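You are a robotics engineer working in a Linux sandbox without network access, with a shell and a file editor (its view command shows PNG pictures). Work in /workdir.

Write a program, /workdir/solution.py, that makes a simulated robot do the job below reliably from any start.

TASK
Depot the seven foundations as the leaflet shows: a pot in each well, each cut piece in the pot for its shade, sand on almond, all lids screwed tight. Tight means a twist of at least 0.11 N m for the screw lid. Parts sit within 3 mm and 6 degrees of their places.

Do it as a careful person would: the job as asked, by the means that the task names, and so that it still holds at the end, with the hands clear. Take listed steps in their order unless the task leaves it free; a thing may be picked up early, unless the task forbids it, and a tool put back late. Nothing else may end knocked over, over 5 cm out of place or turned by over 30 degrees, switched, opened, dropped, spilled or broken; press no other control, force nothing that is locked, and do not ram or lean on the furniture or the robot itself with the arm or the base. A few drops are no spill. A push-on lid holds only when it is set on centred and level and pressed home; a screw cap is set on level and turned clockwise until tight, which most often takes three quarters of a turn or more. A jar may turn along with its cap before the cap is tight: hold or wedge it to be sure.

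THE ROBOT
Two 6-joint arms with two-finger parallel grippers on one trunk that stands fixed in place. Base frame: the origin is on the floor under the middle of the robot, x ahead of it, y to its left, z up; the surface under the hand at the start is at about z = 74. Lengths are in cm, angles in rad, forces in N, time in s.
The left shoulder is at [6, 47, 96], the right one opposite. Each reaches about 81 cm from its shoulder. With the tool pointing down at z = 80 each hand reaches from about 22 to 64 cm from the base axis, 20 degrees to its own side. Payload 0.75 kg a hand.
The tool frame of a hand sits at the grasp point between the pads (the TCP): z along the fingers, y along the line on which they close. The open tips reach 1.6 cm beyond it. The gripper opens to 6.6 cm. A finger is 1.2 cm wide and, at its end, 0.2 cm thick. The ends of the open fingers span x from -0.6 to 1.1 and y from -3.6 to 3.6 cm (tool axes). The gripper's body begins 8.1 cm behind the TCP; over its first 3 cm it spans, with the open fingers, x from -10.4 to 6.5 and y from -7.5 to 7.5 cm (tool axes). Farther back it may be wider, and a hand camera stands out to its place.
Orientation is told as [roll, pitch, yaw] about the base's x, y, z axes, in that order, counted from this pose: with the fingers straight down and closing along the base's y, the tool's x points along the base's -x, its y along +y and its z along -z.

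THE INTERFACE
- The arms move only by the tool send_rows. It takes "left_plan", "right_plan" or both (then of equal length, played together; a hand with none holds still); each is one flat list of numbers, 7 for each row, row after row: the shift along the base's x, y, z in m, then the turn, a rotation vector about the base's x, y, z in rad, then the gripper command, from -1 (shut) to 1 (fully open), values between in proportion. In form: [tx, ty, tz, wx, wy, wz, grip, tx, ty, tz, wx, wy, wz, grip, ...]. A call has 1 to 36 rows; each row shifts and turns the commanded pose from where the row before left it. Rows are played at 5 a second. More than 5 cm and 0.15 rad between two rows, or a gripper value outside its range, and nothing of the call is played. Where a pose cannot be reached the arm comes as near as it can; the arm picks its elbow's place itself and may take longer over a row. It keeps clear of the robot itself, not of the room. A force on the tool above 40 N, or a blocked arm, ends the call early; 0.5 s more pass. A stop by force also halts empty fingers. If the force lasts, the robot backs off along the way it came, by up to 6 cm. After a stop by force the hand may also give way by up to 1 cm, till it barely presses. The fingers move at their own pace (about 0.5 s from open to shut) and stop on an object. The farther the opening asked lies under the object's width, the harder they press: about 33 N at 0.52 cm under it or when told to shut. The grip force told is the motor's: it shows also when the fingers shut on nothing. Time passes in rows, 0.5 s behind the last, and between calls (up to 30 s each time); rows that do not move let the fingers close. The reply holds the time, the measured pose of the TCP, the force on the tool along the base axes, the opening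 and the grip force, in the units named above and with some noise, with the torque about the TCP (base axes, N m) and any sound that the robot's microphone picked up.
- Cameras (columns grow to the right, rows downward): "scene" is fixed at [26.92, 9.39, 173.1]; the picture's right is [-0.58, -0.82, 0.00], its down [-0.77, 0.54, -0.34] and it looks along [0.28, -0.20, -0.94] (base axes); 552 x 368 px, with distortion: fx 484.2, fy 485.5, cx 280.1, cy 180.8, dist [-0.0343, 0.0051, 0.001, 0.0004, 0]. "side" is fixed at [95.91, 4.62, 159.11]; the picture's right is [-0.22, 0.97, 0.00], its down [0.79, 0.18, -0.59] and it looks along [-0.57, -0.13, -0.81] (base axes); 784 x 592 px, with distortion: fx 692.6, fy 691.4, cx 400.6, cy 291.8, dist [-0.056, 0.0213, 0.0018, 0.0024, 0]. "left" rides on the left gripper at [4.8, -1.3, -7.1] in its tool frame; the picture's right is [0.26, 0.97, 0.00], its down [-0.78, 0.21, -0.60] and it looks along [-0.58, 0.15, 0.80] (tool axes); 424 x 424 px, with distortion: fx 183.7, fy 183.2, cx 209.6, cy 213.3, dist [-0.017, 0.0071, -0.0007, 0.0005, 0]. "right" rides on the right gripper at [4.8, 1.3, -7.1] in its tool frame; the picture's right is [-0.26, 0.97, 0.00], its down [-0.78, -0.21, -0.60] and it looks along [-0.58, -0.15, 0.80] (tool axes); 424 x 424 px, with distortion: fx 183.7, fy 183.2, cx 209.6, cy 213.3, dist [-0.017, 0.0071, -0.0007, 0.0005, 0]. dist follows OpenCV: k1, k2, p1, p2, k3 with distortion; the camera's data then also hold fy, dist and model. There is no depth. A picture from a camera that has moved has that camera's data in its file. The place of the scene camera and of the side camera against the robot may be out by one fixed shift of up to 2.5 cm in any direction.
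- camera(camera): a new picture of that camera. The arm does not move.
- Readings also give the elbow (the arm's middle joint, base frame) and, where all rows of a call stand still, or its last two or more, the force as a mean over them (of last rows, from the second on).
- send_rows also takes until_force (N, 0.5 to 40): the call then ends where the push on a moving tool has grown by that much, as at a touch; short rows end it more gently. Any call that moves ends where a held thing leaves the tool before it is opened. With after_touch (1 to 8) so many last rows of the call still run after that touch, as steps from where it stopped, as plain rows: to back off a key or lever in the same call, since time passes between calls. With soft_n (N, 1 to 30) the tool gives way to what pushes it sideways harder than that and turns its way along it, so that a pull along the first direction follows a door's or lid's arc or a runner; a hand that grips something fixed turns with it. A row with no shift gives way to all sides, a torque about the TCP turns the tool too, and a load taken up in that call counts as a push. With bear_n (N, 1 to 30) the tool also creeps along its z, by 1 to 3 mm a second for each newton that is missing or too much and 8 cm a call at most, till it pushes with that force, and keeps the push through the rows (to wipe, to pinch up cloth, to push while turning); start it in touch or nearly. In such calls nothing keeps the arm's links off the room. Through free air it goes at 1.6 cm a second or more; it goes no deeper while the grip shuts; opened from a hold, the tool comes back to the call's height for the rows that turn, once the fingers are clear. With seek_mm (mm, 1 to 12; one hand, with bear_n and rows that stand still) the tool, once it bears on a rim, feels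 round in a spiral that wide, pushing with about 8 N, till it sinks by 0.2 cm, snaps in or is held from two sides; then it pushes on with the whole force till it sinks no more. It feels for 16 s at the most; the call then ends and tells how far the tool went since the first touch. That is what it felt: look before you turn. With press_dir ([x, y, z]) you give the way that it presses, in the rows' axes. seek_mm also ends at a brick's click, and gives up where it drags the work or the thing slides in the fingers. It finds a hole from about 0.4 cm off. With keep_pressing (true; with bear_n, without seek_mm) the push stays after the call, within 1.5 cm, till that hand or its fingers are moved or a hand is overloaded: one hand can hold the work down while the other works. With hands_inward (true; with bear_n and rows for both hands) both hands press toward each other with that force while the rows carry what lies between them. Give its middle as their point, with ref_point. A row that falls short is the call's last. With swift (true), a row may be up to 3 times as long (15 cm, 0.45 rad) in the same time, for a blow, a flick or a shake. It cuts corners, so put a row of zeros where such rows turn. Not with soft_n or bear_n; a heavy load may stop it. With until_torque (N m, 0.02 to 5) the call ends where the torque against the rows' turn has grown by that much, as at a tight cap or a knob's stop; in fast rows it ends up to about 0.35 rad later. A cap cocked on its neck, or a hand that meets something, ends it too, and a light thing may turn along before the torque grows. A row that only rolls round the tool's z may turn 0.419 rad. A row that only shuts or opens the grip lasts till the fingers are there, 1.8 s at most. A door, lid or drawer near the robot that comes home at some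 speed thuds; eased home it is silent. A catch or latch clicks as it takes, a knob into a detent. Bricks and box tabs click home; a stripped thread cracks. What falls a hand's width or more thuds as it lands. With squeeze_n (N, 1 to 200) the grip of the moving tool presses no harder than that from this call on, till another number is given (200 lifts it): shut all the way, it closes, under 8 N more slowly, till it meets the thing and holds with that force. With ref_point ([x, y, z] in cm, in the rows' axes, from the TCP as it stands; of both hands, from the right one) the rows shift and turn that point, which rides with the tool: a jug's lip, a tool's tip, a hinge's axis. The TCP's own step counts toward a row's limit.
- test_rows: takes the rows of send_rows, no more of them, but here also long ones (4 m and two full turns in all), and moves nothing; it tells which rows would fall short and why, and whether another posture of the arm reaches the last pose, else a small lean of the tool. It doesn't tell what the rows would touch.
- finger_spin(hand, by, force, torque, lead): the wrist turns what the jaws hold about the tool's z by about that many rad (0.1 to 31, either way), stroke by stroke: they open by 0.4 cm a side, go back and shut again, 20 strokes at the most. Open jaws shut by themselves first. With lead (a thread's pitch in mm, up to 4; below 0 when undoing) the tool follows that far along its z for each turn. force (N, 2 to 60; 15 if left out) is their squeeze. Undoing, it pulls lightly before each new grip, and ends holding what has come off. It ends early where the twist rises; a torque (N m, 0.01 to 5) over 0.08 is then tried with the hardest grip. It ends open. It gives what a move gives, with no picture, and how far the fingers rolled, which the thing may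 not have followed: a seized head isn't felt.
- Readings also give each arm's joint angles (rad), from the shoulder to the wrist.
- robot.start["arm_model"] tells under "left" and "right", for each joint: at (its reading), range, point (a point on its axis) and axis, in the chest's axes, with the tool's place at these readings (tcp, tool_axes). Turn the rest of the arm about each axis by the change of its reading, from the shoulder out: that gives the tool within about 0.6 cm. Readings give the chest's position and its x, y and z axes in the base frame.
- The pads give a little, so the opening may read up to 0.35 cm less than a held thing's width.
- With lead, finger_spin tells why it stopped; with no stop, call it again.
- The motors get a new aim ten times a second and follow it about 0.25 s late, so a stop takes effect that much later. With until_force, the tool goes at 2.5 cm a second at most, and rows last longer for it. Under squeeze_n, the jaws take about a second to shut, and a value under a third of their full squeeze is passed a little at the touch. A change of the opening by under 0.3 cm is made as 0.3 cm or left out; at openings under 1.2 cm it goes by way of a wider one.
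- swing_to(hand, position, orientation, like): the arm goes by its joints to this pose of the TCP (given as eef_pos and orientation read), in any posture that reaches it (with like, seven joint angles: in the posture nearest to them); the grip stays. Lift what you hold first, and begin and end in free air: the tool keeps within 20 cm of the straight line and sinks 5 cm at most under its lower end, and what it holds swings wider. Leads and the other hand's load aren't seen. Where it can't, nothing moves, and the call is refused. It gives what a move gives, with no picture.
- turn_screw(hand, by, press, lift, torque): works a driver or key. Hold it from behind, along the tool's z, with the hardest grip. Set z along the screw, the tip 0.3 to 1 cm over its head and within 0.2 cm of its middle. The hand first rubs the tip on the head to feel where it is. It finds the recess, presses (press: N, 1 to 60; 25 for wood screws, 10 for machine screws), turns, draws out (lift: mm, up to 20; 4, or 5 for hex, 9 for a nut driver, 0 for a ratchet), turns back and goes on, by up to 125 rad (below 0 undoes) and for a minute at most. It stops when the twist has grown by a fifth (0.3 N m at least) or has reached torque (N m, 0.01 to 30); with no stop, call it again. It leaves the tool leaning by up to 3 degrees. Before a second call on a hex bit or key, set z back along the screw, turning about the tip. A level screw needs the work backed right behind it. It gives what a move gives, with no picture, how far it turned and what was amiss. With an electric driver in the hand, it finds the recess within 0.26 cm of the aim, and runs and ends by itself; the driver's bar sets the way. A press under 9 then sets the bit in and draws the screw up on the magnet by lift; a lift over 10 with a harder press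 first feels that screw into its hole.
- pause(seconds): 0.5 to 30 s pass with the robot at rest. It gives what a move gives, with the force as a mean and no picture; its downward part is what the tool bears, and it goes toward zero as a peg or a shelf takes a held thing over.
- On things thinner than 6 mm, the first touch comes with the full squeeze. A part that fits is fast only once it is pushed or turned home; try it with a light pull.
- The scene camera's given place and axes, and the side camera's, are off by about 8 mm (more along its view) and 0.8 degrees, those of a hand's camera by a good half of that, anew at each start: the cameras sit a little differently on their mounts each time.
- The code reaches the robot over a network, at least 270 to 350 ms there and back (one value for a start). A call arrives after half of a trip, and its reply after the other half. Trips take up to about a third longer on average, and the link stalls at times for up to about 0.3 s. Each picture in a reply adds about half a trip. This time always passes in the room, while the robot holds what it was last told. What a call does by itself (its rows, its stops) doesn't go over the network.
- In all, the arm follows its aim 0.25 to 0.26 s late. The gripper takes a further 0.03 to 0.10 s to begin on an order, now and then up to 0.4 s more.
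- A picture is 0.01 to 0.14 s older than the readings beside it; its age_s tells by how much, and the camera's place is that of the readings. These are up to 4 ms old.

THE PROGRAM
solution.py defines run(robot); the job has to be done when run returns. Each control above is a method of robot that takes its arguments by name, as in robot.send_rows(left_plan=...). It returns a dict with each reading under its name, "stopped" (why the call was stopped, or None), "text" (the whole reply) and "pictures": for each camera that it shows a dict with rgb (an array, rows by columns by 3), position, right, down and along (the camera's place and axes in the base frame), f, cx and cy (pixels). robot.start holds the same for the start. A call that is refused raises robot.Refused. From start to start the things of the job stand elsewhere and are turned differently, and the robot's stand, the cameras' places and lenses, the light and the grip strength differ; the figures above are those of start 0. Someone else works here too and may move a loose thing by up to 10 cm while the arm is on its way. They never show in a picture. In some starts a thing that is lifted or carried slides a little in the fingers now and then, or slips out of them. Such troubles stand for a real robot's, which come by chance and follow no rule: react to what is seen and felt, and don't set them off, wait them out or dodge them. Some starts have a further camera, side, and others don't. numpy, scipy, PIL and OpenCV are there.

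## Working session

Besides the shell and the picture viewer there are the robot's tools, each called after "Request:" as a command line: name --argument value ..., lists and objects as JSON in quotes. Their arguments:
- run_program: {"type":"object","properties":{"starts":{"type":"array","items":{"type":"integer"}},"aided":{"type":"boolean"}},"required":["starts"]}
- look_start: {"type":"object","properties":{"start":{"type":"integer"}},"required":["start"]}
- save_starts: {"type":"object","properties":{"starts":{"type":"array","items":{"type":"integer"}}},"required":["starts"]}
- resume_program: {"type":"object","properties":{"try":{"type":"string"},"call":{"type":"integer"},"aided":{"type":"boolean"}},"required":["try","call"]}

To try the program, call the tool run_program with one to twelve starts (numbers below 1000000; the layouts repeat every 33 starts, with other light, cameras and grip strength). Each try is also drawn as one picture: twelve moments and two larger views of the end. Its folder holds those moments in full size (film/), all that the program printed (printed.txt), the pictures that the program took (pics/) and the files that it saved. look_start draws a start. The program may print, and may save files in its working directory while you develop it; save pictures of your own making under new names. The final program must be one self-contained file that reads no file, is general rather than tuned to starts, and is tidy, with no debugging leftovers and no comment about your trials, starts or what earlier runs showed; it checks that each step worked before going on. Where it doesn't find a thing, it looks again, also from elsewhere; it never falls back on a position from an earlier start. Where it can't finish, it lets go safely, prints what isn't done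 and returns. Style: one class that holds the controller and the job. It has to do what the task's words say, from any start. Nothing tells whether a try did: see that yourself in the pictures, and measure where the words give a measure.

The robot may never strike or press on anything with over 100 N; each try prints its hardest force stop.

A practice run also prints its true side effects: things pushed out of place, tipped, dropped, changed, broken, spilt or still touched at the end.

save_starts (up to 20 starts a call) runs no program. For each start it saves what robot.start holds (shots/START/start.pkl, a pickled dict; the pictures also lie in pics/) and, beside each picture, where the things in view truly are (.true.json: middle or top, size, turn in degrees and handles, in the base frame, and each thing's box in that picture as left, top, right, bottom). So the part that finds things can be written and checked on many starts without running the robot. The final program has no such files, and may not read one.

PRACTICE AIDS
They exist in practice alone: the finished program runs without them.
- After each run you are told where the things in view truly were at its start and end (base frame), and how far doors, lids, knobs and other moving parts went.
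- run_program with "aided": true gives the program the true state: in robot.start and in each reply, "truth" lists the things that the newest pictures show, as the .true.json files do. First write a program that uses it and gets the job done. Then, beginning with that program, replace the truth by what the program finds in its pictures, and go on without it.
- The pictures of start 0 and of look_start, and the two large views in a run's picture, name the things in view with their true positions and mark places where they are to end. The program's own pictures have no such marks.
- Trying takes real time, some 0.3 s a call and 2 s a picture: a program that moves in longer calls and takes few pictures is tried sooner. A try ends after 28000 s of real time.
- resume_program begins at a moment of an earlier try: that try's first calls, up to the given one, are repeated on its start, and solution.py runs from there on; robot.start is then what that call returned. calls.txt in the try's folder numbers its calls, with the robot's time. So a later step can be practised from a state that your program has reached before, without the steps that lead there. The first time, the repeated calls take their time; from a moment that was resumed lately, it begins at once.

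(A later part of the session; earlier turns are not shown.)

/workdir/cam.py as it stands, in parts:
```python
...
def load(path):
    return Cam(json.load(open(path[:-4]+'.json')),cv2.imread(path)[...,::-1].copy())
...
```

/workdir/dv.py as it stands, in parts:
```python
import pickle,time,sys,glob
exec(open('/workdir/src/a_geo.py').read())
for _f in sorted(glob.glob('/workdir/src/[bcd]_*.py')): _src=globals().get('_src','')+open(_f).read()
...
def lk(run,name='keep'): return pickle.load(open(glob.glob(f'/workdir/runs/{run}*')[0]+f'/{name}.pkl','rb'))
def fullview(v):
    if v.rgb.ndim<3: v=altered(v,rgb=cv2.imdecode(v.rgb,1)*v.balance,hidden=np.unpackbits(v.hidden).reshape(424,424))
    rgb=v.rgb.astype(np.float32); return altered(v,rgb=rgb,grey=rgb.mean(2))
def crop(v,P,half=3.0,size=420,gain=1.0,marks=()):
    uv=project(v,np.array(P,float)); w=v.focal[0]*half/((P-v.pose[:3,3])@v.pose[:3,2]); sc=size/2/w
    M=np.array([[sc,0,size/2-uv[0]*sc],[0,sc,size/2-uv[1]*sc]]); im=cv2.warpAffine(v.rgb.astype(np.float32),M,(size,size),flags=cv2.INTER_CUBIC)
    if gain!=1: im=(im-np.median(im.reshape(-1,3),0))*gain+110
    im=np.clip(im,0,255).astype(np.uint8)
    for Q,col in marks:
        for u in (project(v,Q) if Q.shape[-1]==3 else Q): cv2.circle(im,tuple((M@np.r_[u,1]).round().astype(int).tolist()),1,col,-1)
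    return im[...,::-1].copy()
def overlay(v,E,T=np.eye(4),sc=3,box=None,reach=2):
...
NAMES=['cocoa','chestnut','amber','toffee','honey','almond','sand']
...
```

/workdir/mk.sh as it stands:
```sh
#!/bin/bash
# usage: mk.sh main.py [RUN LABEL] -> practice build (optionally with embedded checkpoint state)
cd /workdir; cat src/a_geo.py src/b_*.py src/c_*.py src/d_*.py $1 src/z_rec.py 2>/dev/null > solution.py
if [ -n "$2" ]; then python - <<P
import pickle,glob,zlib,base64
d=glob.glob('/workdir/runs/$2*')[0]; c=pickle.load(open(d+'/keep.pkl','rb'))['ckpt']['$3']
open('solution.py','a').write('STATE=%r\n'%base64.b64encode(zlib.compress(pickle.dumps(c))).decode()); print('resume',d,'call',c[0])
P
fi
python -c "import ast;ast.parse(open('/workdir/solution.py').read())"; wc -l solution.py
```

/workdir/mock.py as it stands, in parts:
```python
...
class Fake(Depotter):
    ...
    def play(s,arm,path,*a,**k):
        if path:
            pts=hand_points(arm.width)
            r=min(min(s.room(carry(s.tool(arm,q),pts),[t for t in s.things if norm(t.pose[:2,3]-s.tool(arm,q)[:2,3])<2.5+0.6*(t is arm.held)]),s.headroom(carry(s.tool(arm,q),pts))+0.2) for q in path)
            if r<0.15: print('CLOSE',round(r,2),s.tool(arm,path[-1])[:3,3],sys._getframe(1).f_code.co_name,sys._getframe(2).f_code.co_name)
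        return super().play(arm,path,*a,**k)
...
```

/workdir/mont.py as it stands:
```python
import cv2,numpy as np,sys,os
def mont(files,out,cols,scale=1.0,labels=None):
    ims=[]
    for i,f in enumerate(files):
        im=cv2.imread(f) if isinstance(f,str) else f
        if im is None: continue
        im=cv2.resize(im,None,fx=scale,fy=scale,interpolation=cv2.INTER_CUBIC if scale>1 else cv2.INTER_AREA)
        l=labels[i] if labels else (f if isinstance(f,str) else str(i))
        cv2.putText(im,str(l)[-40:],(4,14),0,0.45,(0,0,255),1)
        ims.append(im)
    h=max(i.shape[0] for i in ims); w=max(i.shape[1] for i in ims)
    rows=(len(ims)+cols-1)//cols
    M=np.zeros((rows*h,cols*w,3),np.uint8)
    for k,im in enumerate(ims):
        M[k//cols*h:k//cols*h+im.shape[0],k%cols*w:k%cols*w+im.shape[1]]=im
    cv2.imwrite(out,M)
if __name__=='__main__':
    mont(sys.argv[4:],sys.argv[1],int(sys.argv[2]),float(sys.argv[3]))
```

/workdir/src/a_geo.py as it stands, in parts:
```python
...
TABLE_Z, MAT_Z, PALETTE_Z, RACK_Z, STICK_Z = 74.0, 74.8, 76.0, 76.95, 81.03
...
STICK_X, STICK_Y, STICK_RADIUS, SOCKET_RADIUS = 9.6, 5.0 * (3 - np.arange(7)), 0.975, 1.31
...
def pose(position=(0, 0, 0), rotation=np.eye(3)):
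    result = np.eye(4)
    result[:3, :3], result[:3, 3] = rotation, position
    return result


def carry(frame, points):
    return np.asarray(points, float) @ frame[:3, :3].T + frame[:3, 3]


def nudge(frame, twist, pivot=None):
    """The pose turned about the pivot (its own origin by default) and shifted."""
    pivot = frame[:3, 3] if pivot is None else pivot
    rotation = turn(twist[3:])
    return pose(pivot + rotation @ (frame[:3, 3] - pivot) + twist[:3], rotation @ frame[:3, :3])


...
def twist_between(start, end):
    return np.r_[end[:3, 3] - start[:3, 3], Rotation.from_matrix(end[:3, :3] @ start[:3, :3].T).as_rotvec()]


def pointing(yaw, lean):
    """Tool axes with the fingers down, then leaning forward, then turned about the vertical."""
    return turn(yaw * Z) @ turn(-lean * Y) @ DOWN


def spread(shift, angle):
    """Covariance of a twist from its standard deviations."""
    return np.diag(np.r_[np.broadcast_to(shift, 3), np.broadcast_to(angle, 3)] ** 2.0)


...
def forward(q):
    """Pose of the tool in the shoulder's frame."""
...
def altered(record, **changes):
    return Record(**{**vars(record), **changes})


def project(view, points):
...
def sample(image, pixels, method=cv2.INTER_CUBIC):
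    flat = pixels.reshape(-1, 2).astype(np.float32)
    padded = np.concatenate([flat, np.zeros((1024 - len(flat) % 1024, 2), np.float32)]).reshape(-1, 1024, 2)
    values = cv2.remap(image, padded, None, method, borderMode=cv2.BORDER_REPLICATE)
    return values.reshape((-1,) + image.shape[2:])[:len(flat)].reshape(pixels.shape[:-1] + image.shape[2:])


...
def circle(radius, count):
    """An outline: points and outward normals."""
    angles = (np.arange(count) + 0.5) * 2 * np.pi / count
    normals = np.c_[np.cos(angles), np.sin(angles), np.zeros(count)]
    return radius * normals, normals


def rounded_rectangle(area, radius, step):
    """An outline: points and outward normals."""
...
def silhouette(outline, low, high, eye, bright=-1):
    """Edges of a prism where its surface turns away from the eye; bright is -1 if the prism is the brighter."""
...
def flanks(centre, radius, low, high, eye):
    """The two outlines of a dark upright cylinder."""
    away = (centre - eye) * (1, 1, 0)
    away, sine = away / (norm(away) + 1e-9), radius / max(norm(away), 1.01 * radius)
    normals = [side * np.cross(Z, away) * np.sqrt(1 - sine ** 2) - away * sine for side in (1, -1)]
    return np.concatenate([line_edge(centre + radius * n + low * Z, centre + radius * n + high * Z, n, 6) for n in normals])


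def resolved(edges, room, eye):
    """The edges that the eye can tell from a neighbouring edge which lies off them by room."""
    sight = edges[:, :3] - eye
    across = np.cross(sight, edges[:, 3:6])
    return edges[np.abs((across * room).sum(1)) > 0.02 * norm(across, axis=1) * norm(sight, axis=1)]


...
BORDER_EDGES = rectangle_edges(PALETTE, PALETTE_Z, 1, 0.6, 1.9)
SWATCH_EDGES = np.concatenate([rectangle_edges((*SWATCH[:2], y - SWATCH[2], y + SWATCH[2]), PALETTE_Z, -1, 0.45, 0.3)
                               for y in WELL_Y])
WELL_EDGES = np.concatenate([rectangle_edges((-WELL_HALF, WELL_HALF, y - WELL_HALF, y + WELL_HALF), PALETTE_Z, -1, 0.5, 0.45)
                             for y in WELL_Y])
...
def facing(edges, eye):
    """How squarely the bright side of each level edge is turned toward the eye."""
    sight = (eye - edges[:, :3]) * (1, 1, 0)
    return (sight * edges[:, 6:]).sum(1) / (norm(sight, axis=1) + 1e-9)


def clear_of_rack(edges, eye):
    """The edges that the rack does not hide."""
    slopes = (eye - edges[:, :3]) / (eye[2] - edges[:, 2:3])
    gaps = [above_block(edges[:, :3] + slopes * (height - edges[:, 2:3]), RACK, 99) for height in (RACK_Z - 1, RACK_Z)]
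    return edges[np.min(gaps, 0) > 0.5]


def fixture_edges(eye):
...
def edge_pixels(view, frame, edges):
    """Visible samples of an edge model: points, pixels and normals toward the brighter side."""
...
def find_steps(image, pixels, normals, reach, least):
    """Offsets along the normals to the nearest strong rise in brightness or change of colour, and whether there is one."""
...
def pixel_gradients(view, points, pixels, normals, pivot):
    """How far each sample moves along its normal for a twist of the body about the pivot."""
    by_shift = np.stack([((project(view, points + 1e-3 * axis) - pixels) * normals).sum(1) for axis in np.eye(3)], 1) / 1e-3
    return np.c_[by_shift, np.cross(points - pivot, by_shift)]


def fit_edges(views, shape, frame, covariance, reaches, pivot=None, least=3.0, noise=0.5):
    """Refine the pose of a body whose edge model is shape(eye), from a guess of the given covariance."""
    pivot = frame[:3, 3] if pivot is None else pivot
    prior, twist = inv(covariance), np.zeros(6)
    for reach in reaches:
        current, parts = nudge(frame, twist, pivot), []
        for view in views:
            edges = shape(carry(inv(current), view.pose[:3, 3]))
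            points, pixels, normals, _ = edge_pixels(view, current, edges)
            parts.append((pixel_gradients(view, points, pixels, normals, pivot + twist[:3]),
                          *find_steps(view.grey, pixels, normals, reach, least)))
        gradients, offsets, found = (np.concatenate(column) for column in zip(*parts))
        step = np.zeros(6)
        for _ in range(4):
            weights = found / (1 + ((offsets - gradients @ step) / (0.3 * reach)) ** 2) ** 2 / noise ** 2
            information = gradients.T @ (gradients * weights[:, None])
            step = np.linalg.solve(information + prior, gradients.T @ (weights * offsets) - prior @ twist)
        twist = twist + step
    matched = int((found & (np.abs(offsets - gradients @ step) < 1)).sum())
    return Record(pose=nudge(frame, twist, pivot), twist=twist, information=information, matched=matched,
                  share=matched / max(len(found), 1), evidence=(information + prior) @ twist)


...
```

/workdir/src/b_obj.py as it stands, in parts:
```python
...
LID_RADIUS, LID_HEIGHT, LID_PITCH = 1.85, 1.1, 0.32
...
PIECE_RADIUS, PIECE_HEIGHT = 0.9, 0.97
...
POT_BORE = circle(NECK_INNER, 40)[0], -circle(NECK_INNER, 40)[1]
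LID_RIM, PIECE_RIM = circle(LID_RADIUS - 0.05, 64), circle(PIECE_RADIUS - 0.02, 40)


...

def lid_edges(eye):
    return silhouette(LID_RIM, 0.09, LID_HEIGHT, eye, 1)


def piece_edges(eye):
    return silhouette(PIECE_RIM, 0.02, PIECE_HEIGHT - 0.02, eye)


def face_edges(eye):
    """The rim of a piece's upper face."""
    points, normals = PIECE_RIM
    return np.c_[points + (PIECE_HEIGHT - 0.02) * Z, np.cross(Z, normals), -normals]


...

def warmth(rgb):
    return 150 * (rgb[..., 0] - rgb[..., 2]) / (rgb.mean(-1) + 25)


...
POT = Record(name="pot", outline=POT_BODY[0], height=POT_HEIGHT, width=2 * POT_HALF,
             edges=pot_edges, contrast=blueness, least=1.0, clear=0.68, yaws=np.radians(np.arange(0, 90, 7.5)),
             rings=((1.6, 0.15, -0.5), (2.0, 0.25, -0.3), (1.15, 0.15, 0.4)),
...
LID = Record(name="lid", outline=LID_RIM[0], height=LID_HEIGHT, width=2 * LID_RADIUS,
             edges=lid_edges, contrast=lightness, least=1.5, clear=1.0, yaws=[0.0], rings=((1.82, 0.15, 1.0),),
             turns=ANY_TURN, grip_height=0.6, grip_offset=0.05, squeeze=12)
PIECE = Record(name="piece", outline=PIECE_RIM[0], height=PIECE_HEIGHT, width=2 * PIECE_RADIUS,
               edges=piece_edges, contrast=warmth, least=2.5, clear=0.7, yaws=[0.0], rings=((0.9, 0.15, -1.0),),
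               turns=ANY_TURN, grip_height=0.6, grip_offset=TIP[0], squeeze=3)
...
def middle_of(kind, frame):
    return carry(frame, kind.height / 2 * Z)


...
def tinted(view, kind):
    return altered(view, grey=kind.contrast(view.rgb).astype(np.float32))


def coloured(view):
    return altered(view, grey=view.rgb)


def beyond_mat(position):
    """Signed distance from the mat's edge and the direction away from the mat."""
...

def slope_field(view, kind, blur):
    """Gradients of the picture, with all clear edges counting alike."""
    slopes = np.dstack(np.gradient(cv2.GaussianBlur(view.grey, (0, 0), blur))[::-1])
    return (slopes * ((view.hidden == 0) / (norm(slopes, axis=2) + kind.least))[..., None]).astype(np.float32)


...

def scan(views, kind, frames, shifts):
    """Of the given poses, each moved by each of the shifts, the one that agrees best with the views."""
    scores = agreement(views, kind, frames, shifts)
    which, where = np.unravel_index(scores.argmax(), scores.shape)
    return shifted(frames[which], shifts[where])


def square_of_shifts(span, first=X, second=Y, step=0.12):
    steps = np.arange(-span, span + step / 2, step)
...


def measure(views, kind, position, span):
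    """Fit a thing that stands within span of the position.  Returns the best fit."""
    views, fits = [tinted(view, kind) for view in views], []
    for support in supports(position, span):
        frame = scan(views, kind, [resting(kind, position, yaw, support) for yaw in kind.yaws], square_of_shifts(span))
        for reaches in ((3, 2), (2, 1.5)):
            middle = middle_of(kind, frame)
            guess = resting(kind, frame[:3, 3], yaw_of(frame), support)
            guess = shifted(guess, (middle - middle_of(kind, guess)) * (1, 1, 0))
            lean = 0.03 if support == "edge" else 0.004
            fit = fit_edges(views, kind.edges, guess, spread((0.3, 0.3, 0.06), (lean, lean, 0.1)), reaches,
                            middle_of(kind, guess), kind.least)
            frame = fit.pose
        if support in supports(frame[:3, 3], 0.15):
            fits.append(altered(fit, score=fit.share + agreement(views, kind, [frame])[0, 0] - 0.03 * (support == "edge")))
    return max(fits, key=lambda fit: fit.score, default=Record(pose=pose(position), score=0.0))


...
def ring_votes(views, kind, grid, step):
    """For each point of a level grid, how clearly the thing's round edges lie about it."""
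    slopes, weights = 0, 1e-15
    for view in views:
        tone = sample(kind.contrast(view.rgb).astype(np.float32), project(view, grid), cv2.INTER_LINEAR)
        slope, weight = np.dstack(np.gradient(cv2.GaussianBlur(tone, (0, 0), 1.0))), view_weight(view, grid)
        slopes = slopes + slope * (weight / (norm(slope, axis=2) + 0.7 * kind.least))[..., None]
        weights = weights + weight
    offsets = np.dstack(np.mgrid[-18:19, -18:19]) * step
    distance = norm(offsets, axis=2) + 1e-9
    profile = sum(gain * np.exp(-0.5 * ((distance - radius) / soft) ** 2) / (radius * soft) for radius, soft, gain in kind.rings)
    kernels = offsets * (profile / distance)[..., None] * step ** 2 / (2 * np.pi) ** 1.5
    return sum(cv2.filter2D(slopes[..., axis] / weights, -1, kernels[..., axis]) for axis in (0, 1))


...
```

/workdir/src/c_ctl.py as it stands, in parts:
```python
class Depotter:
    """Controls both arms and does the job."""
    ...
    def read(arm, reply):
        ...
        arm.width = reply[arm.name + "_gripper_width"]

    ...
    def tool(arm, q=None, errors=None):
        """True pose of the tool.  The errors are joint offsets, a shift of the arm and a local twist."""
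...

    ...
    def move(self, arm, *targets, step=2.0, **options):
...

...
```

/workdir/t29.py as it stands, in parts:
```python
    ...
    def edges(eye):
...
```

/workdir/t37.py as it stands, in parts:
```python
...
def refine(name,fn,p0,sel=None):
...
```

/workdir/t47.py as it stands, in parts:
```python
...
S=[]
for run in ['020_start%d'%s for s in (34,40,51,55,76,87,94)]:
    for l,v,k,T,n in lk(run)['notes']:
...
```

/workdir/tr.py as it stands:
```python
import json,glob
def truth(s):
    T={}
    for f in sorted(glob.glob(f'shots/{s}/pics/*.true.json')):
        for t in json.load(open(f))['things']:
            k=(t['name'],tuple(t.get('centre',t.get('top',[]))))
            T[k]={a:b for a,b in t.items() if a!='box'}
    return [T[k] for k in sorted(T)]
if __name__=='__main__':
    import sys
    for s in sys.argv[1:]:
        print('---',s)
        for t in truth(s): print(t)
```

```bash
cd /workdir && cp -r src src_bak2 && python - <<'E'
import re
p='src/b_obj.py'; s=open(p).read()
s=s.replace('''LID_RIM, PIECE_RIM = circle(LID_RADIUS - 0.05, 64), circle(PIECE_RADIUS - 0.02, 40)
''','''LID_RIM, LID_TOP, LID_WINDOW = circle(1.83, 64), circle(1.76, 64), circle(1.39, 44)
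PIECE_RIM = circle(PIECE_RADIUS - 0.02, 40)
''')
s=s.replace('''def lid_edges(eye):
    return silhouette(LID_RIM, 0.09, LID_HEIGHT, eye, 1)
''','''def ring_edges(outline, height, bright):
    points, normals = outline
    return np.c_[points + height * Z, np.cross(Z, normals), bright * normals]


def lid_edges(eye):
    """The ribbed skirt, the far half of the smooth top and the window in it."""
    skirt, top = silhouette(LID_RIM, 0.09, LID_HEIGHT, eye, 1), ring_edges(LID_TOP, LID_HEIGHT, 1)
    return np.concatenate([skirt[skirt[:, 2] < LID_HEIGHT], top[facing(top, eye) < 0], ring_edges(LID_WINDOW, LID_HEIGHT, -1)])
''')
s=s.replace('''    """The rim of a piece's upper face."""
    points, normals = PIECE_RIM
    return np.c_[points + (PIECE_HEIGHT - 0.02) * Z, np.cross(Z, normals), -normals]
''','''    """The rim of a piece's upper face."""
    return ring_edges(PIECE_RIM, PIECE_HEIGHT - 0.02, -1)
''')
s=s.replace('''def warmth(rgb):''','''def tones(rgb):
    """All three colours, with the dark ones drawn apart."""
    return 60 * np.log(np.maximum(rgb, 0) + 25)


def warmth(rgb):''')
s=s.replace("edges=piece_edges, contrast=warmth, least=2.5, clear=0.7,","edges=piece_edges, contrast=tones, cue=warmth, least=1.5, clear=0.8,")
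s=s.replace("contrast=blueness, least","contrast=blueness, cue=blueness, least").replace("contrast=lightness, least","contrast=lightness, cue=lightness, least")
s=s.replace('''def coloured(view):
    return altered(view, grey=view.rgb)


''','')
a=s.index('def slope_field'); b=s.index('def scan(')
s=s[:a]+'''def slope_field(view, kind):
    """Gradients as complex numbers, with all clear edges counting alike.

    A change of colour has no bright side, so its angle is doubled.  Returns the field and that factor.
    """
    down, right = np.gradient(cv2.GaussianBlur(view.grey, (0, 0), 1.0), axis=(0, 1))
    slopes = right + 1j * down
    if slopes.ndim == 3:
        field, power = (slopes ** 2).mean(2) / ((np.abs(slopes) ** 2).mean(2) + kind.least ** 2), 2
    else:
        field, power = slopes / (np.abs(slopes) + kind.least), 1
    return np.dstack([field.real, field.imag]).astype(np.float32) * (view.hidden == 0)[..., None], power


def agreement(views, kind, frames, shifts=np.zeros((1, 3))):
    """How well the thing's edges agree with the views, from -1 to 1, for each pose moved by each shift."""
    scores, counts = np.zeros((len(frames), len(shifts))), np.full((len(frames), 1), 5.0)
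    for view in views:
        field, power = slope_field(view, kind)
        for score, count, frame in zip(scores, counts, frames):
            _, pixels, normals, _ = edge_pixels(view, frame, kind.edges(carry(inv(frame), view.pose[:3, 3]))[::2])
            moves = project(view, middle_of(kind, frame) + shifts) - project(view, middle_of(kind, frame))
            slopes, normals = sample(field, pixels + moves[:, None], cv2.INTER_LINEAR), (normals @ (1, 1j)) ** power
            score += slopes[..., 0] @ normals.real + slopes[..., 1] @ normals.imag
            count += len(pixels)
    return scores / counts


'''+s[b:]
s=s.replace("tone = sample(kind.contrast(view.rgb)","tone = sample(kind.cue(view.rgb)")
s=s.replace('''def measure(views''','''def refine(view, kind, guess, covariance, span, pivot=None):
    """Fit a thing in one view, searching across the line of sight by up to span.  The fit has a score."""
    view, pivot = tinted(view, kind), middle_of(kind, guess) if pivot is None else pivot
    start = scan([view], kind, [guess], square_of_shifts(span, *view.pose[:3, :2].T, 0.06))
    fit = fit_edges([view], kind.edges, guess, covariance, (2.5, 2, 1.5, 1.5), pivot, kind.least, kind.noise,
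                    np.r_[(start - guess)[:3, 3], 0, 0, 0])
    return altered(fit, score=fit.share + agreement([view], kind, [fit.pose])[0, 0])


def measure(views''')
s=s.replace("least=1.0, clear=0.68","least=1.0, noise=0.5, clear=0.68").replace("least=1.5, clear=1.0","least=1.5, noise=0.5, clear=1.0").replace("least=1.5, clear=0.8","least=1.5, noise=1.0, clear=0.8")
open(p,'w').write(s)
p='src/a_geo.py'; s=open(p).read()
s=s.replace("least=3.0, noise=0.5):","least=3.0, noise=0.5, twist=np.zeros(6)):").replace("    prior, twist = inv(covariance), np.zeros(6)\n","    prior = inv(covariance)\n")
open(p,'w').write(s)
E
cat > t49.py <<'E'
from dv import *
o=[];L=[]
for run in ['020_start%d'%s for s in (34,40,51,55,76,87,94)]:
    line=run[-2:]; done=0
    for l,v,k,T,n in lk(run)['notes']:
        if k!='piece' or l not in('sight','hold'): continue
        v=fullview(v)
        if l=='sight':
            G=pose((STICK_X,STICK_Y[np.abs(STICK_Y-T[1,3]).argmin()],STICK_Z)); C=spread(.15,.008)
            f0=fit_edges([v],fixture_edges,np.eye(4),4*C,(5,4,3,2,1.5),v.tool[:3,3]); v=altered(v,pose=inv(f0.pose)@v.pose)
            C=inv(inv(C)+f0.information/4)
            f=refine(v,PIECE,G,C+spread(.06,1e-4),0.4,v.tool[:3,3]); done=0
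            d=middle_of(PIECE,f.pose)-middle_of(PIECE,G); dz=(carry(f0.pose@f.pose,.5*Z)-carry(T,.5*Z))[2]
            line+=f'\n  s{f.score:.2f} m{f0.matched} {(d*10).round(1)} dz_vs_old {dz*10:.1f}'
        else:
            G=v.extra; f=refine(v,PIECE,G,spread((0.08, 0.08, 0.2), (0.015, 0.015, 0.015)),0.3); done+=1
            line+=f'  h{f.score:.2f} {(f.twist[:3]*10).round(1)}'
        if done<2 and run[-2:] in sys.argv[1:]: o.append(crop(v,middle_of(PIECE,f.pose),1.9,200,1.3,[(carry(f.pose,PIECE.edges(carry(inv(f.pose),v.pose[:3,3]))[::2,:3]),(0,255,0))])); L.append(f'{run[-2:]} {n} {f.score:.2f}')
    print(line)
mont(o,'v/a.png',8,labels=L)
E
python t49.py 34 76 94
```

```text
34
  s1.47 m87 [ 1.4 -0.2  1. ] dz_vs_old 0.6  h1.52 [ 0.5 -0.4  2.7]  h1.65 [ 0.6 -0.6  2.4]
  s1.47 m112 [ 1.  -0.8  1.3] dz_vs_old 1.0  h1.50 [ 0.2 -0.2  2.2]  h1.62 [ 0.2 -0.4  2. ]
  s0.41 m104 [-0.1 -0.2  0.1] dz_vs_old -0.9  h1.46 [ 0.5 -0.2  1.9]  h1.63 [ 0.5 -0.3  1.8]
  s1.41 m85 [0.6 0.7 1. ] dz_vs_old 0.3  h1.46 [0.3 0.4 1.2]  h1.35 [0.2 0.4 1.3]
  s1.66 m113 [1.4 0.1 1.1] dz_vs_old -0.3  h1.43 [0.4 0.4 0.5]  h1.28 [0.4 0.3 0.8]
  s1.57 m85 [0.4 0.4 0.1] dz_vs_old 0.8  h1.38 [0.5 0.4 0.6]  h1.25 [0.3 0.4 0.7]
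  s1.75 m134 [ 0.7 -0.7  0.3] dz_vs_old 0.7  h1.31 [ 0.6  0.2 -0.2]  h1.31 [ 0.4 -0.1  0.1]
40
  s1.36 m105 [ 1.4 -0.3  1.1] dz_vs_old 1.2  h1.58 [ 0.2 -0.3  2.6]  h1.54 [ 0.2 -0.3  2.5]
  s1.24 m106 [ 0.5 -0.7  1.1] dz_vs_old 1.0  h1.53 [ 0.2 -0.3  2. ]  h1.49 [ 0.2 -0.4  1.9]
  s1.03 m88 [0.5 0.6 1.3] dz_vs_old -1.1  h0.96 [0.  0.3 1.8]  h1.13 [0.1 0.3 1.8]
  s0.95 m91 [0.3 0.3 0.6] dz_vs_old -1.7  h1.08 [-0.   0.2  0.6]  h0.99 [-0.1  0.2  0.5]
  s1.59 m103 [1.2 0.2 1. ] dz_vs_old -1.3  h0.91 [-0.   0.3  0.8]  h1.00 [0.1 0.1 0.6]
  s1.45 m89 [1.  0.5 0.7] dz_vs_old -0.9  h0.95 [0.1 0.4 1. ]  h0.93 [0.2 0.  0.9]
  s1.63 m212 [-0.2  0.6  0.2] dz_vs_old -0.5  h0.81 [0.2 0.4 0.3]  h1.01 [0.1 0.2 0.1]
51
  s0.84 m122 [0.1 0.  0.1] dz_vs_old -0.2  h1.48 [ 0.2 -0.7  1.4]  h1.59 [ 0.2 -0.6  1.3]
  s1.13 m148 [ 0.3 -0.1  0.3] dz_vs_old -0.1  h1.19 [ 0.1 -0.3  1.5]  h1.05 [ 0.  -0.1  0.7]
  s1.10 m143 [ 0.2 -0.1  0.4] dz_vs_old 2.0
  s0.82 m86 [0.3 0.1 0.4] dz_vs_old -0.6
  s1.36 m93 [0.5 0.4 0.5] dz_vs_old -0.1  h1.08 [0.1 0.5 0.9]  h1.04 [0.2 0.  0.9]
  s1.50 m89 [0.9 0.5 0.7] dz_vs_old 0.1  h1.30 [0.3 0.3 0.4]  h1.38 [0.3 0.1 1.3]
  s1.58 m74 [0.5 0.2 0.1] dz_vs_old 0.3  h1.08 [0.2 0.3 0.7]  h1.15 [0.3 0.2 1.4]
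55
  s0.37 m73 [ 0.2 -0.1  0.1] dz_vs_old -2.0  h1.55 [0.1 0.3 1.4]  h1.55 [0.2 0.3 1.4]
  s0.56 m97 [ 0.4 -0.1  0.3] dz_vs_old -2.4  h1.49 [0.4 0.3 0.6]  h1.60 [0.6 0.3 0.4]
  s1.67 m104 [1.6 0.2 1.4] dz_vs_old -0.9  h1.41 [0.2 0.2 0.2]  h1.19 [0.1 0.  0.3]
  s1.66 m102 [ 1.5 -0.   1.1] dz_vs_old -1.2  h1.19 [0.2 0.3 0.4]  h1.19 [0.  0.2 0.2]
  s1.58 m107 [1.5 0.3 1.1] dz_vs_old -1.8  h1.15 [0.3 0.3 0.4]  h1.46 [0.3 0.2 1.4]
  s1.42 m88 [0.7 0.  0.3] dz_vs_old -1.0  h1.32 [ 0.4 -0.  -0.5]  h1.04 [-0.  -0.  -0.5]
76
  s0.73 m94 [ 0.2 -0.2  0.4] dz_vs_old 0.7  h1.43 [ 0.4 -0.5  2.2]  h1.57 [ 0.4 -0.4  1.9]
  s0.43 m97 [-0.1 -0.2  0.1] dz_vs_old -0.3  h1.33 [ 0.1 -0.3  2.2]  h1.12 [ 0.1 -0.3  2.1]
  s1.28 m105 [0.4 0.6 0.7] dz_vs_old -0.2  h1.32 [0.1 0.4 0.9]  h1.03 [ 0.2 -0.1  0.3]
  s1.52 m110 [0.9 0.1 0.7] dz_vs_old -0.7  h1.23 [0.1 0.5 0.5]  h1.15 [0.1 0.6 0.5]
  s1.52 m95 [0.7 0.4 0.3] dz_vs_old -0.2  h1.07 [-0.   0.4 -0.2]  h1.00 [-0.1  0.4 -0.1]
  s1.70 m129 [ 0.9 -0.7  0.2] dz_vs_old 0.1  h0.89 [-0.   0.2 -0.3]  h1.07 [-0.1 -0.2 -0.6]
87
  s1.19 m118 [ 0.5 -0.6  1.2] dz_vs_old 1.0  h1.56 [-0.  -0.4  1.7]  h1.60 [ 0.  -0.4  1.7]
  s0.71 m104 [0.2 0.1 0.2] dz_vs_old -0.9  h1.38 [0.5 0.1 1.9]  h1.43 [0.3 0.1 1.7]
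  s-0.01 m101 [-0.1  0.  -0. ] dz_vs_old -0.2
  s0.53 m106 [0.1 0.2 0.1] dz_vs_old -0.2
  s0.20 m108 [-0.2  0.2 -0.1] dz_vs_old -1.0
  s1.60 m122 [0.4 0.1 0.2] dz_vs_old -0.1  h1.05 [0.2 0.  0.3]  h1.12 [0.1 0.  0.3]
  s1.55 m103 [0.5 0.2 0.2] dz_vs_old 0.1  h1.23 [ 0.6 -0.1  0.5]  h1.22 [ 0.2 -0.   0.3]
94
  s1.02 m107 [ 0.6 -0.4  0.8] dz_vs_old 1.1  h1.47 [ 0.3 -0.   3.1]  h1.50 [ 0.3 -0.2  3. ]
  s1.17 m151 [ 0.5 -0.5  1.2] dz_vs_old -0.3  h1.47 [ 0.1 -0.2  1.1]  h1.68 [ 0.  -0.3  1.2]
  s1.10 m87 [-0.1 -0.2 -0.4] dz_vs_old 3.6
  s1.31 m110 [1.  0.2 0.9] dz_vs_old 1.6
  s1.36 m103 [0.6 0.1 0.3] dz_vs_old 2.1  h1.33 [0.4 0.5 1.9]  h0.81 [0.2 0.1 1.2]
  s1.57 m94 [0.6 0.3 0.2] dz_vs_old 2.7  h0.91 [0.5 0.2 3.1]  h0.93 [0.6 0.1 3. ]
  s1.57 m108 [ 0.1  0.  -0.2] dz_vs_old 0.1  h0.90 [0.2 0.3 0.3]  h1.16 [ 0.2  0.4 -0.2]
```

View /workdir/v/a.png

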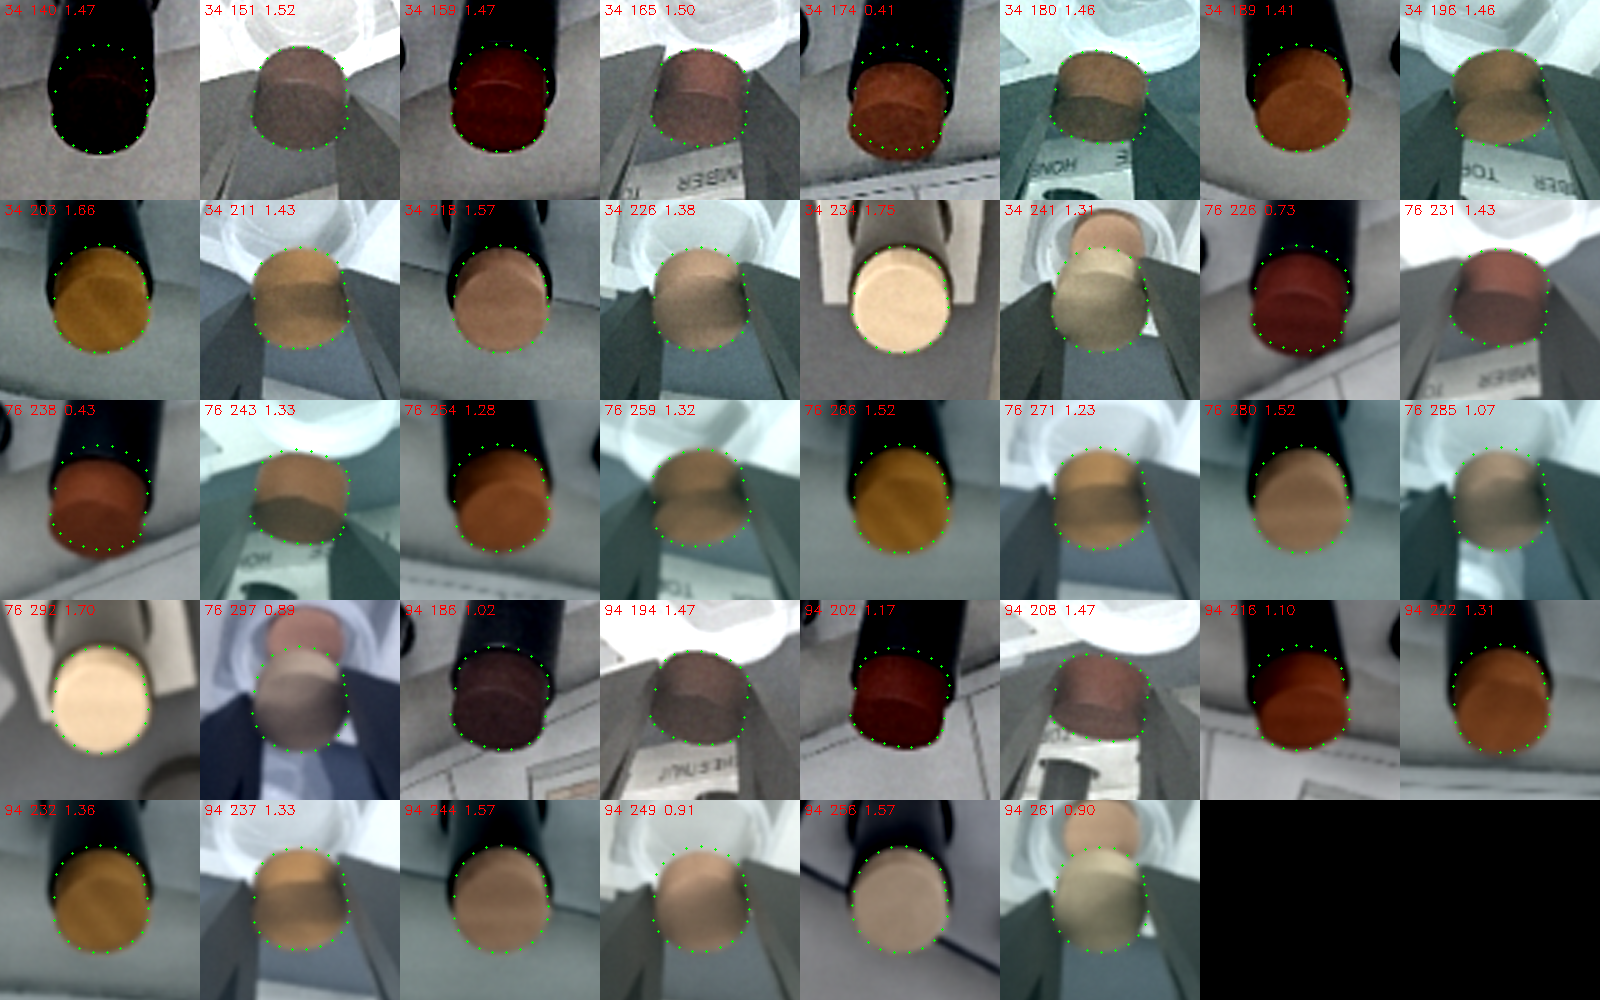

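```bash
cd /workdir && cat > t50.py <<'E'
from dv import *
import collections,json
C=collections.defaultdict(collections.Counter)
for f in glob.glob('shots/*/pics/*.true.json'):
    T=json.load(open(f)); T=T['things'] if isinstance(T,dict) else T
    for t in T:
        if 'cut' in t['name']: C[t['name']][(t['size'][2],t['centre'][2],tuple(t['foot_top_z']),round(t['centre'][0]%1,1))]+=1
for k,v in C.items(): print(k,dict(v))
R=collections.defaultdict(list)
for s in (34,40,51,55,62,76,87,94):
    V=[fullview(v) for l,v,k,T,n in lk(f'020_start{s}')['notes'] if l=='survey']
    W=[]
    for v in V:
        f0=fit_edges([v],fixture_edges,np.eye(4),spread(.2,.01),(3,2,1.5),v.pose[:3,3])
        if f0.matched>200: W.append(tinted(altered(v,pose=inv(f0.pose)@v.pose),PIECE))
    for i,y in enumerate(STICK_Y):
        G=pose((STICK_X,y,STICK_Z)); f=fit_edges(W,piece_edges,G,spread(.2,1e-4),(2,1.5,1.5),None,1.5,1.0)
        R[i].append(np.r_[f.twist[:3]*10,f.share])
for i in R: a=np.array(R[i]); print(NAMES[i],np.median(a,0),a.std(0))
E
python t50.py
```

```text
cut cocoa piece {(1.0, 81.6, (81.0, 82.1), 0.6): 132}
cut chestnut piece {(1.0, 81.5, (81.0, 82.1), 0.6): 132}
cut amber piece {(1.0, 81.5, (81.0, 82.0), 0.6): 132}
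cut toffee piece {(1.0, 81.5, (81.0, 82.0), 0.6): 132}
cut honey piece {(0.9, 81.5, (81.0, 82.0), 0.6): 132}
cut almond piece {(0.9, 81.5, (81.0, 82.0), 0.6): 132}
cut sand piece {(0.9, 81.5, (81.0, 81.9), 0.6): 132}
cocoa [ 0.85 -0.    0.74  0.64] [0.48 0.14 0.38 0.07]
chestnut [ 0.2  -0.12  0.94  0.73] [0.29 0.19 0.28 0.05]
amber [ 0.34 -0.2   0.72  0.74] [0.33 0.29 0.37 0.04]
toffee [ 0.56 -0.34  0.52  0.75] [0.29 0.27 0.36 0.03]
honey [ 0.69 -0.43  0.48  0.72] [0.25 0.37 0.27 0.04]
almond [ 0.24 -0.28  0.51  0.75] [0.44 0.17 0.1  0.05]
sand [ 1.13 -0.06  0.15  0.74] [0.38 0.35 0.16 0.03]
```

```bash
cd /workdir && cat > t51.py <<'E'
from dv import *
o=[]
for run,nn in (('020_start34',174),('020_start55',int(sys.argv[1]))):
    for l,v,k,T,n in lk(run)['notes']:
        if l=='sight' and k=='piece' and n>=nn:
            v=fullview(v); f0=fit_edges([v],fixture_edges,np.eye(4),4*spread(.15,.008),(5,4,3,2,1.5),v.tool[:3,3]); v=altered(v,pose=inv(f0.pose)@v.pose)
            print(f0.twist*[10,10,10,1e3,1e3,1e3],f0.share,np.sqrt(np.diag(inv(f0.information)))*[10,10,10,1e3,1e3,1e3])
            E=np.concatenate([fixture_edges(v.pose[:3,3])]+[piece_edges(v.pose[:3,3]-(STICK_X,y,STICK_Z))[::3]+np.r_[STICK_X,y,STICK_Z,[0]*6] for y in STICK_Y])
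            o.append(overlay(v,E,sc=2)[:760]); break
cv2.imwrite('v/a.png',np.hstack(o))
E
python t51.py 100
```

```text
[ -0.77   1.47  -0.81 -19.62 -20.25  -5.03] 0.8125 [0.28 0.17 0.24 2.15 2.93 0.72]
[ -1.64   0.37  -1.38   8.23 -30.65  -0.19] 0.7227722772277227 [0.32 0.18 0.19 1.8  3.8  1.58]
```

View /workdir/v/a.png

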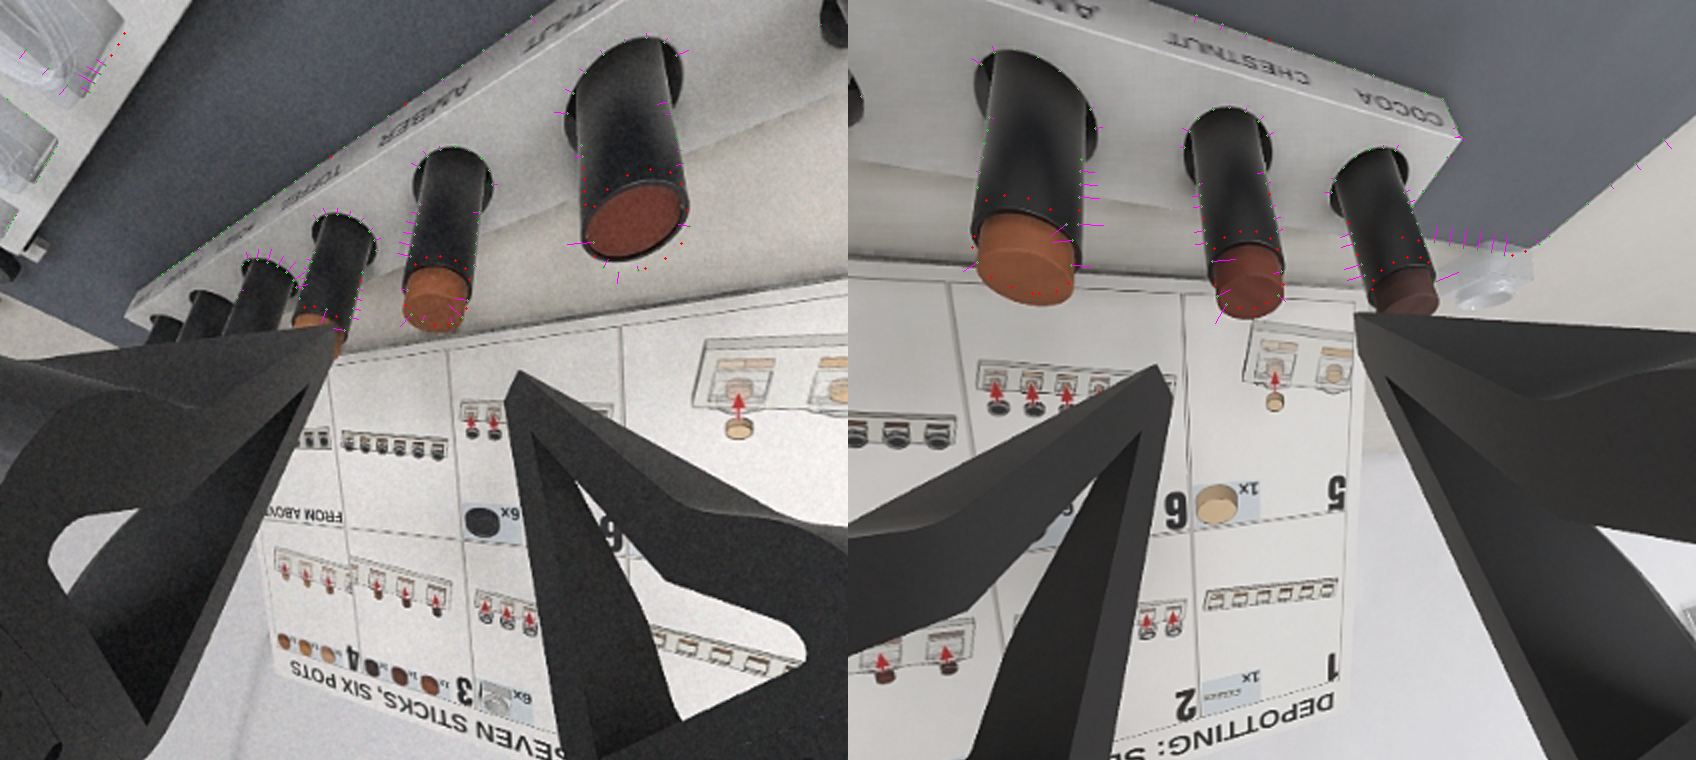

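```bash
cd /workdir && cat > t52.py <<'E'
from dv import *
import dv
G=dv.__dict__
P0=dict(rx0=7.47,ry=17.19,rzb=0.18,rz=76.95,sr=1.31,sx=9.6,str=0.975,mx0=-15.18,mx1=12.85,my=28.0,px=9.6,pz=81.04,pr=0.88,pb=0.02,sockx=9.6)
def model(p,eye,present):
    MO=rounded_rectangle((p['mx0'],p['mx1'],-p['my'],p['my']),1.5,1.0); RO=rounded_rectangle((p['rx0'],11.8,-p['ry'],p['ry']),0.02,0.7)
    SE=np.concatenate([np.c_[pt+(p['sockx'],y,p['rz']),np.cross(Z,n),n] for y in STICK_Y for pt,n in [circle(p['sr'],18)]])
    rack=silhouette(RO,MAT_Z+p['rzb'],p['rz'],eye); side=facing(BORDER_EDGES,eye)[:,None]<0
    parts=[clear_of_rack(silhouette(MO,TABLE_Z+.25,MAT_Z,eye,1),eye),
      np.concatenate([resolved(BORDER_EDGES,np.where(side,(PALETTE_Z-MAT_Z)*Z,0.9*BORDER_EDGES[:,6:]),eye),resolved(SWATCH_EDGES,SWATCH_EDGES[:,6:]*(0.55,1.5,0),eye),resolved(WELL_EDGES,WELL_EDGES[:,6:]*np.where(WELL_EDGES[:,:1]<0,(0.4,0.9,0),(0.75,0.9,0)),eye)]),
      rack[rack[:,0]<10.3],SE[facing(SE,eye)>.1],np.concatenate([flanks(np.array([p['sx'],y,0]),p['str'],77.95,80.5,eye) for y in STICK_Y])]
    pc=[np.zeros((0,9))]
    for i in present:
        c=np.array([p['px'],STICK_Y[i],p['pz']]); E=silhouette(circle(p['pr'],40),p['pb'],1.04-.025*i-.02,eye-c); E[:,:3]+=c; pc.append(E)
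    parts.append(np.concatenate(pc))
    return np.concatenate(parts),np.concatenate([[k]*len(a) for k,a in enumerate(parts)]).astype(int)
views=[]
for s in (34,40,51,55,76,87,94):
    for l,v,k,T,n in lk(f'020_start{s}')['notes']:
        if l=='survey' and len(views)%2: views.append(None); continue
        if l=='survey': pres=range(7)
        elif l=='sight' and k=='piece' and not (s==87 and 215<n<250): i=np.abs(STICK_Y-T[1,3]).argmin(); pres=range(i,min(i+2,7))
        else: continue
        v=fullview(v); views.append(altered(v,tone=tones(v.rgb).astype(np.float32),pres=pres,lab=l,s=s,n=n,rgb=None))
views=[v for v in views if v]
keys=list(P0); p=dict(P0)
for it,reach in enumerate((4,3,2,1.5,1.5,1.5)):
    H=np.eye(len(keys))/.1**2; g=-np.array([p[k]-P0[k] for k in keys])/.1**2; R=[[] for _ in range(6)]
    for v in views:
        eye=v.pose[:3,3]; E,grp=model(p,eye,v.pres); pts,pix,nr,seen=edge_pixels(v,np.eye(4),E); grp=grp[seen]
        off,ok=find_steps(v.grey,pix,nr,reach,3); o2,k2=find_steps(v.tone,pix,nr,reach,1.5); off=np.where(grp==5,o2,off); ok=np.where(grp==5,k2,ok)
        A=pixel_gradients(v,pts,pix,nr,eye); B=np.zeros((len(pix),len(keys)))
        for j,k in enumerate(keys):
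            E2,_=model({**p,k:p[k]+1e-5},eye,v.pres)
            if E2.shape==E.shape: B[:,j]=((project(v,E2[seen,:3])-pix)*nr).sum(1)/1e-5
        st=np.zeros(6); pri=inv(spread(.3,.02))
        for _ in range(4):
            w=ok/(1+((off-A@st)/(.35*reach))**2)**2/.25; N=A.T@(A*w[:,None])+pri; st=np.linalg.solve(N,A.T@(w*off))
        v.pose=inv(nudge(np.eye(4),st,eye))@v.pose; r=off-A@st
        Bp=B-A@np.linalg.solve(N,A.T@(B*w[:,None])); H+=Bp.T@(Bp*w[:,None]); g+=Bp.T@(w*r)
        for k in range(6): R[k]+=list(r[ok&(grp==k)]) if v.lab=='sight' else []
    if it>=1:
        d=np.linalg.solve(H,g); p={k:p[k]+x for k,x in zip(keys,d)}
    print(it,{k:round(float(x),3) for k,x in p.items()},[ (round(float(np.median(r)),2),round(float(np.median(np.abs(r))),2)) for r in R])
E
python t52.py | tail -2
```

```text
4 {'rx0': 7.562, 'ry': 17.187, 'rzb': 0.131, 'rz': 76.933, 'sr': 1.34, 'sx': 9.646, 'str': 0.992, 'mx0': -15.199, 'mx1': 12.882, 'my': 28.058, 'px': 9.649, 'pz': 81.095, 'pr': 0.89, 'pb': 0.119, 'sockx': 9.644} [(-0.02, 0.1), (0.08, 0.2), (0.03, 0.07), (0.07, 0.14), (0.05, 0.27), (-0.02, 0.17)]
5 {'rx0': 7.562, 'ry': 17.186, 'rzb': 0.131, 'rz': 76.932, 'sr': 1.342, 'sx': 9.647, 'str': 0.993, 'mx0': -15.2, 'mx1': 12.882, 'my': 28.058, 'px': 9.652, 'pz': 81.095, 'pr': 0.889, 'pb': 0.12, 'sockx': 9.646} [(-0.02, 0.1), (0.08, 0.19), (0.03, 0.07), (0.06, 0.13), (0.04, 0.26), (-0.01, 0.16)]
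```

```bash
cd /workdir && cat > e17.py <<'E'


TAIL = 30
def main(robot, keep):
    d = Depotter(robot); arm = d.right; out = keep['tests'] = []
    here = pose(np.array(robot.start['right_eef_pos']), forward(arm.q)[:3, :3])
    for z in (76, 80, 85):
        for lean in (0, 20, 40):
            for yaw in (-60, -20, 20, 60, 100):
                T = pose((40, -15, z), pointing(np.radians(yaw), np.radians(lean))); tw = twist_between(here, T)
                rows = [*tw[:3] / 100, *tw[3:], 1] + [-0.006, 0, 0, 0, 0, 0, 1] * 35
                r = robot.test_rows(right_plan=[float(x) for x in rows]); out.append((T, {k: v for k, v in r.items() if k != 'pictures'}))
    print(out[0][1]); print(out[13][1]['text'])
    d.move(arm, pose((38, -15, 80), pointing(0, .5)), hold=2)
    d.play(arm, d.line(arm, [pose((24, -15, 80), pointing(0, .5))]), hold=2, free=False); print(arm.reply['text'], arm.reply.keys())
E
./mk.sh e17.py
```

```text
1422 solution.py
```

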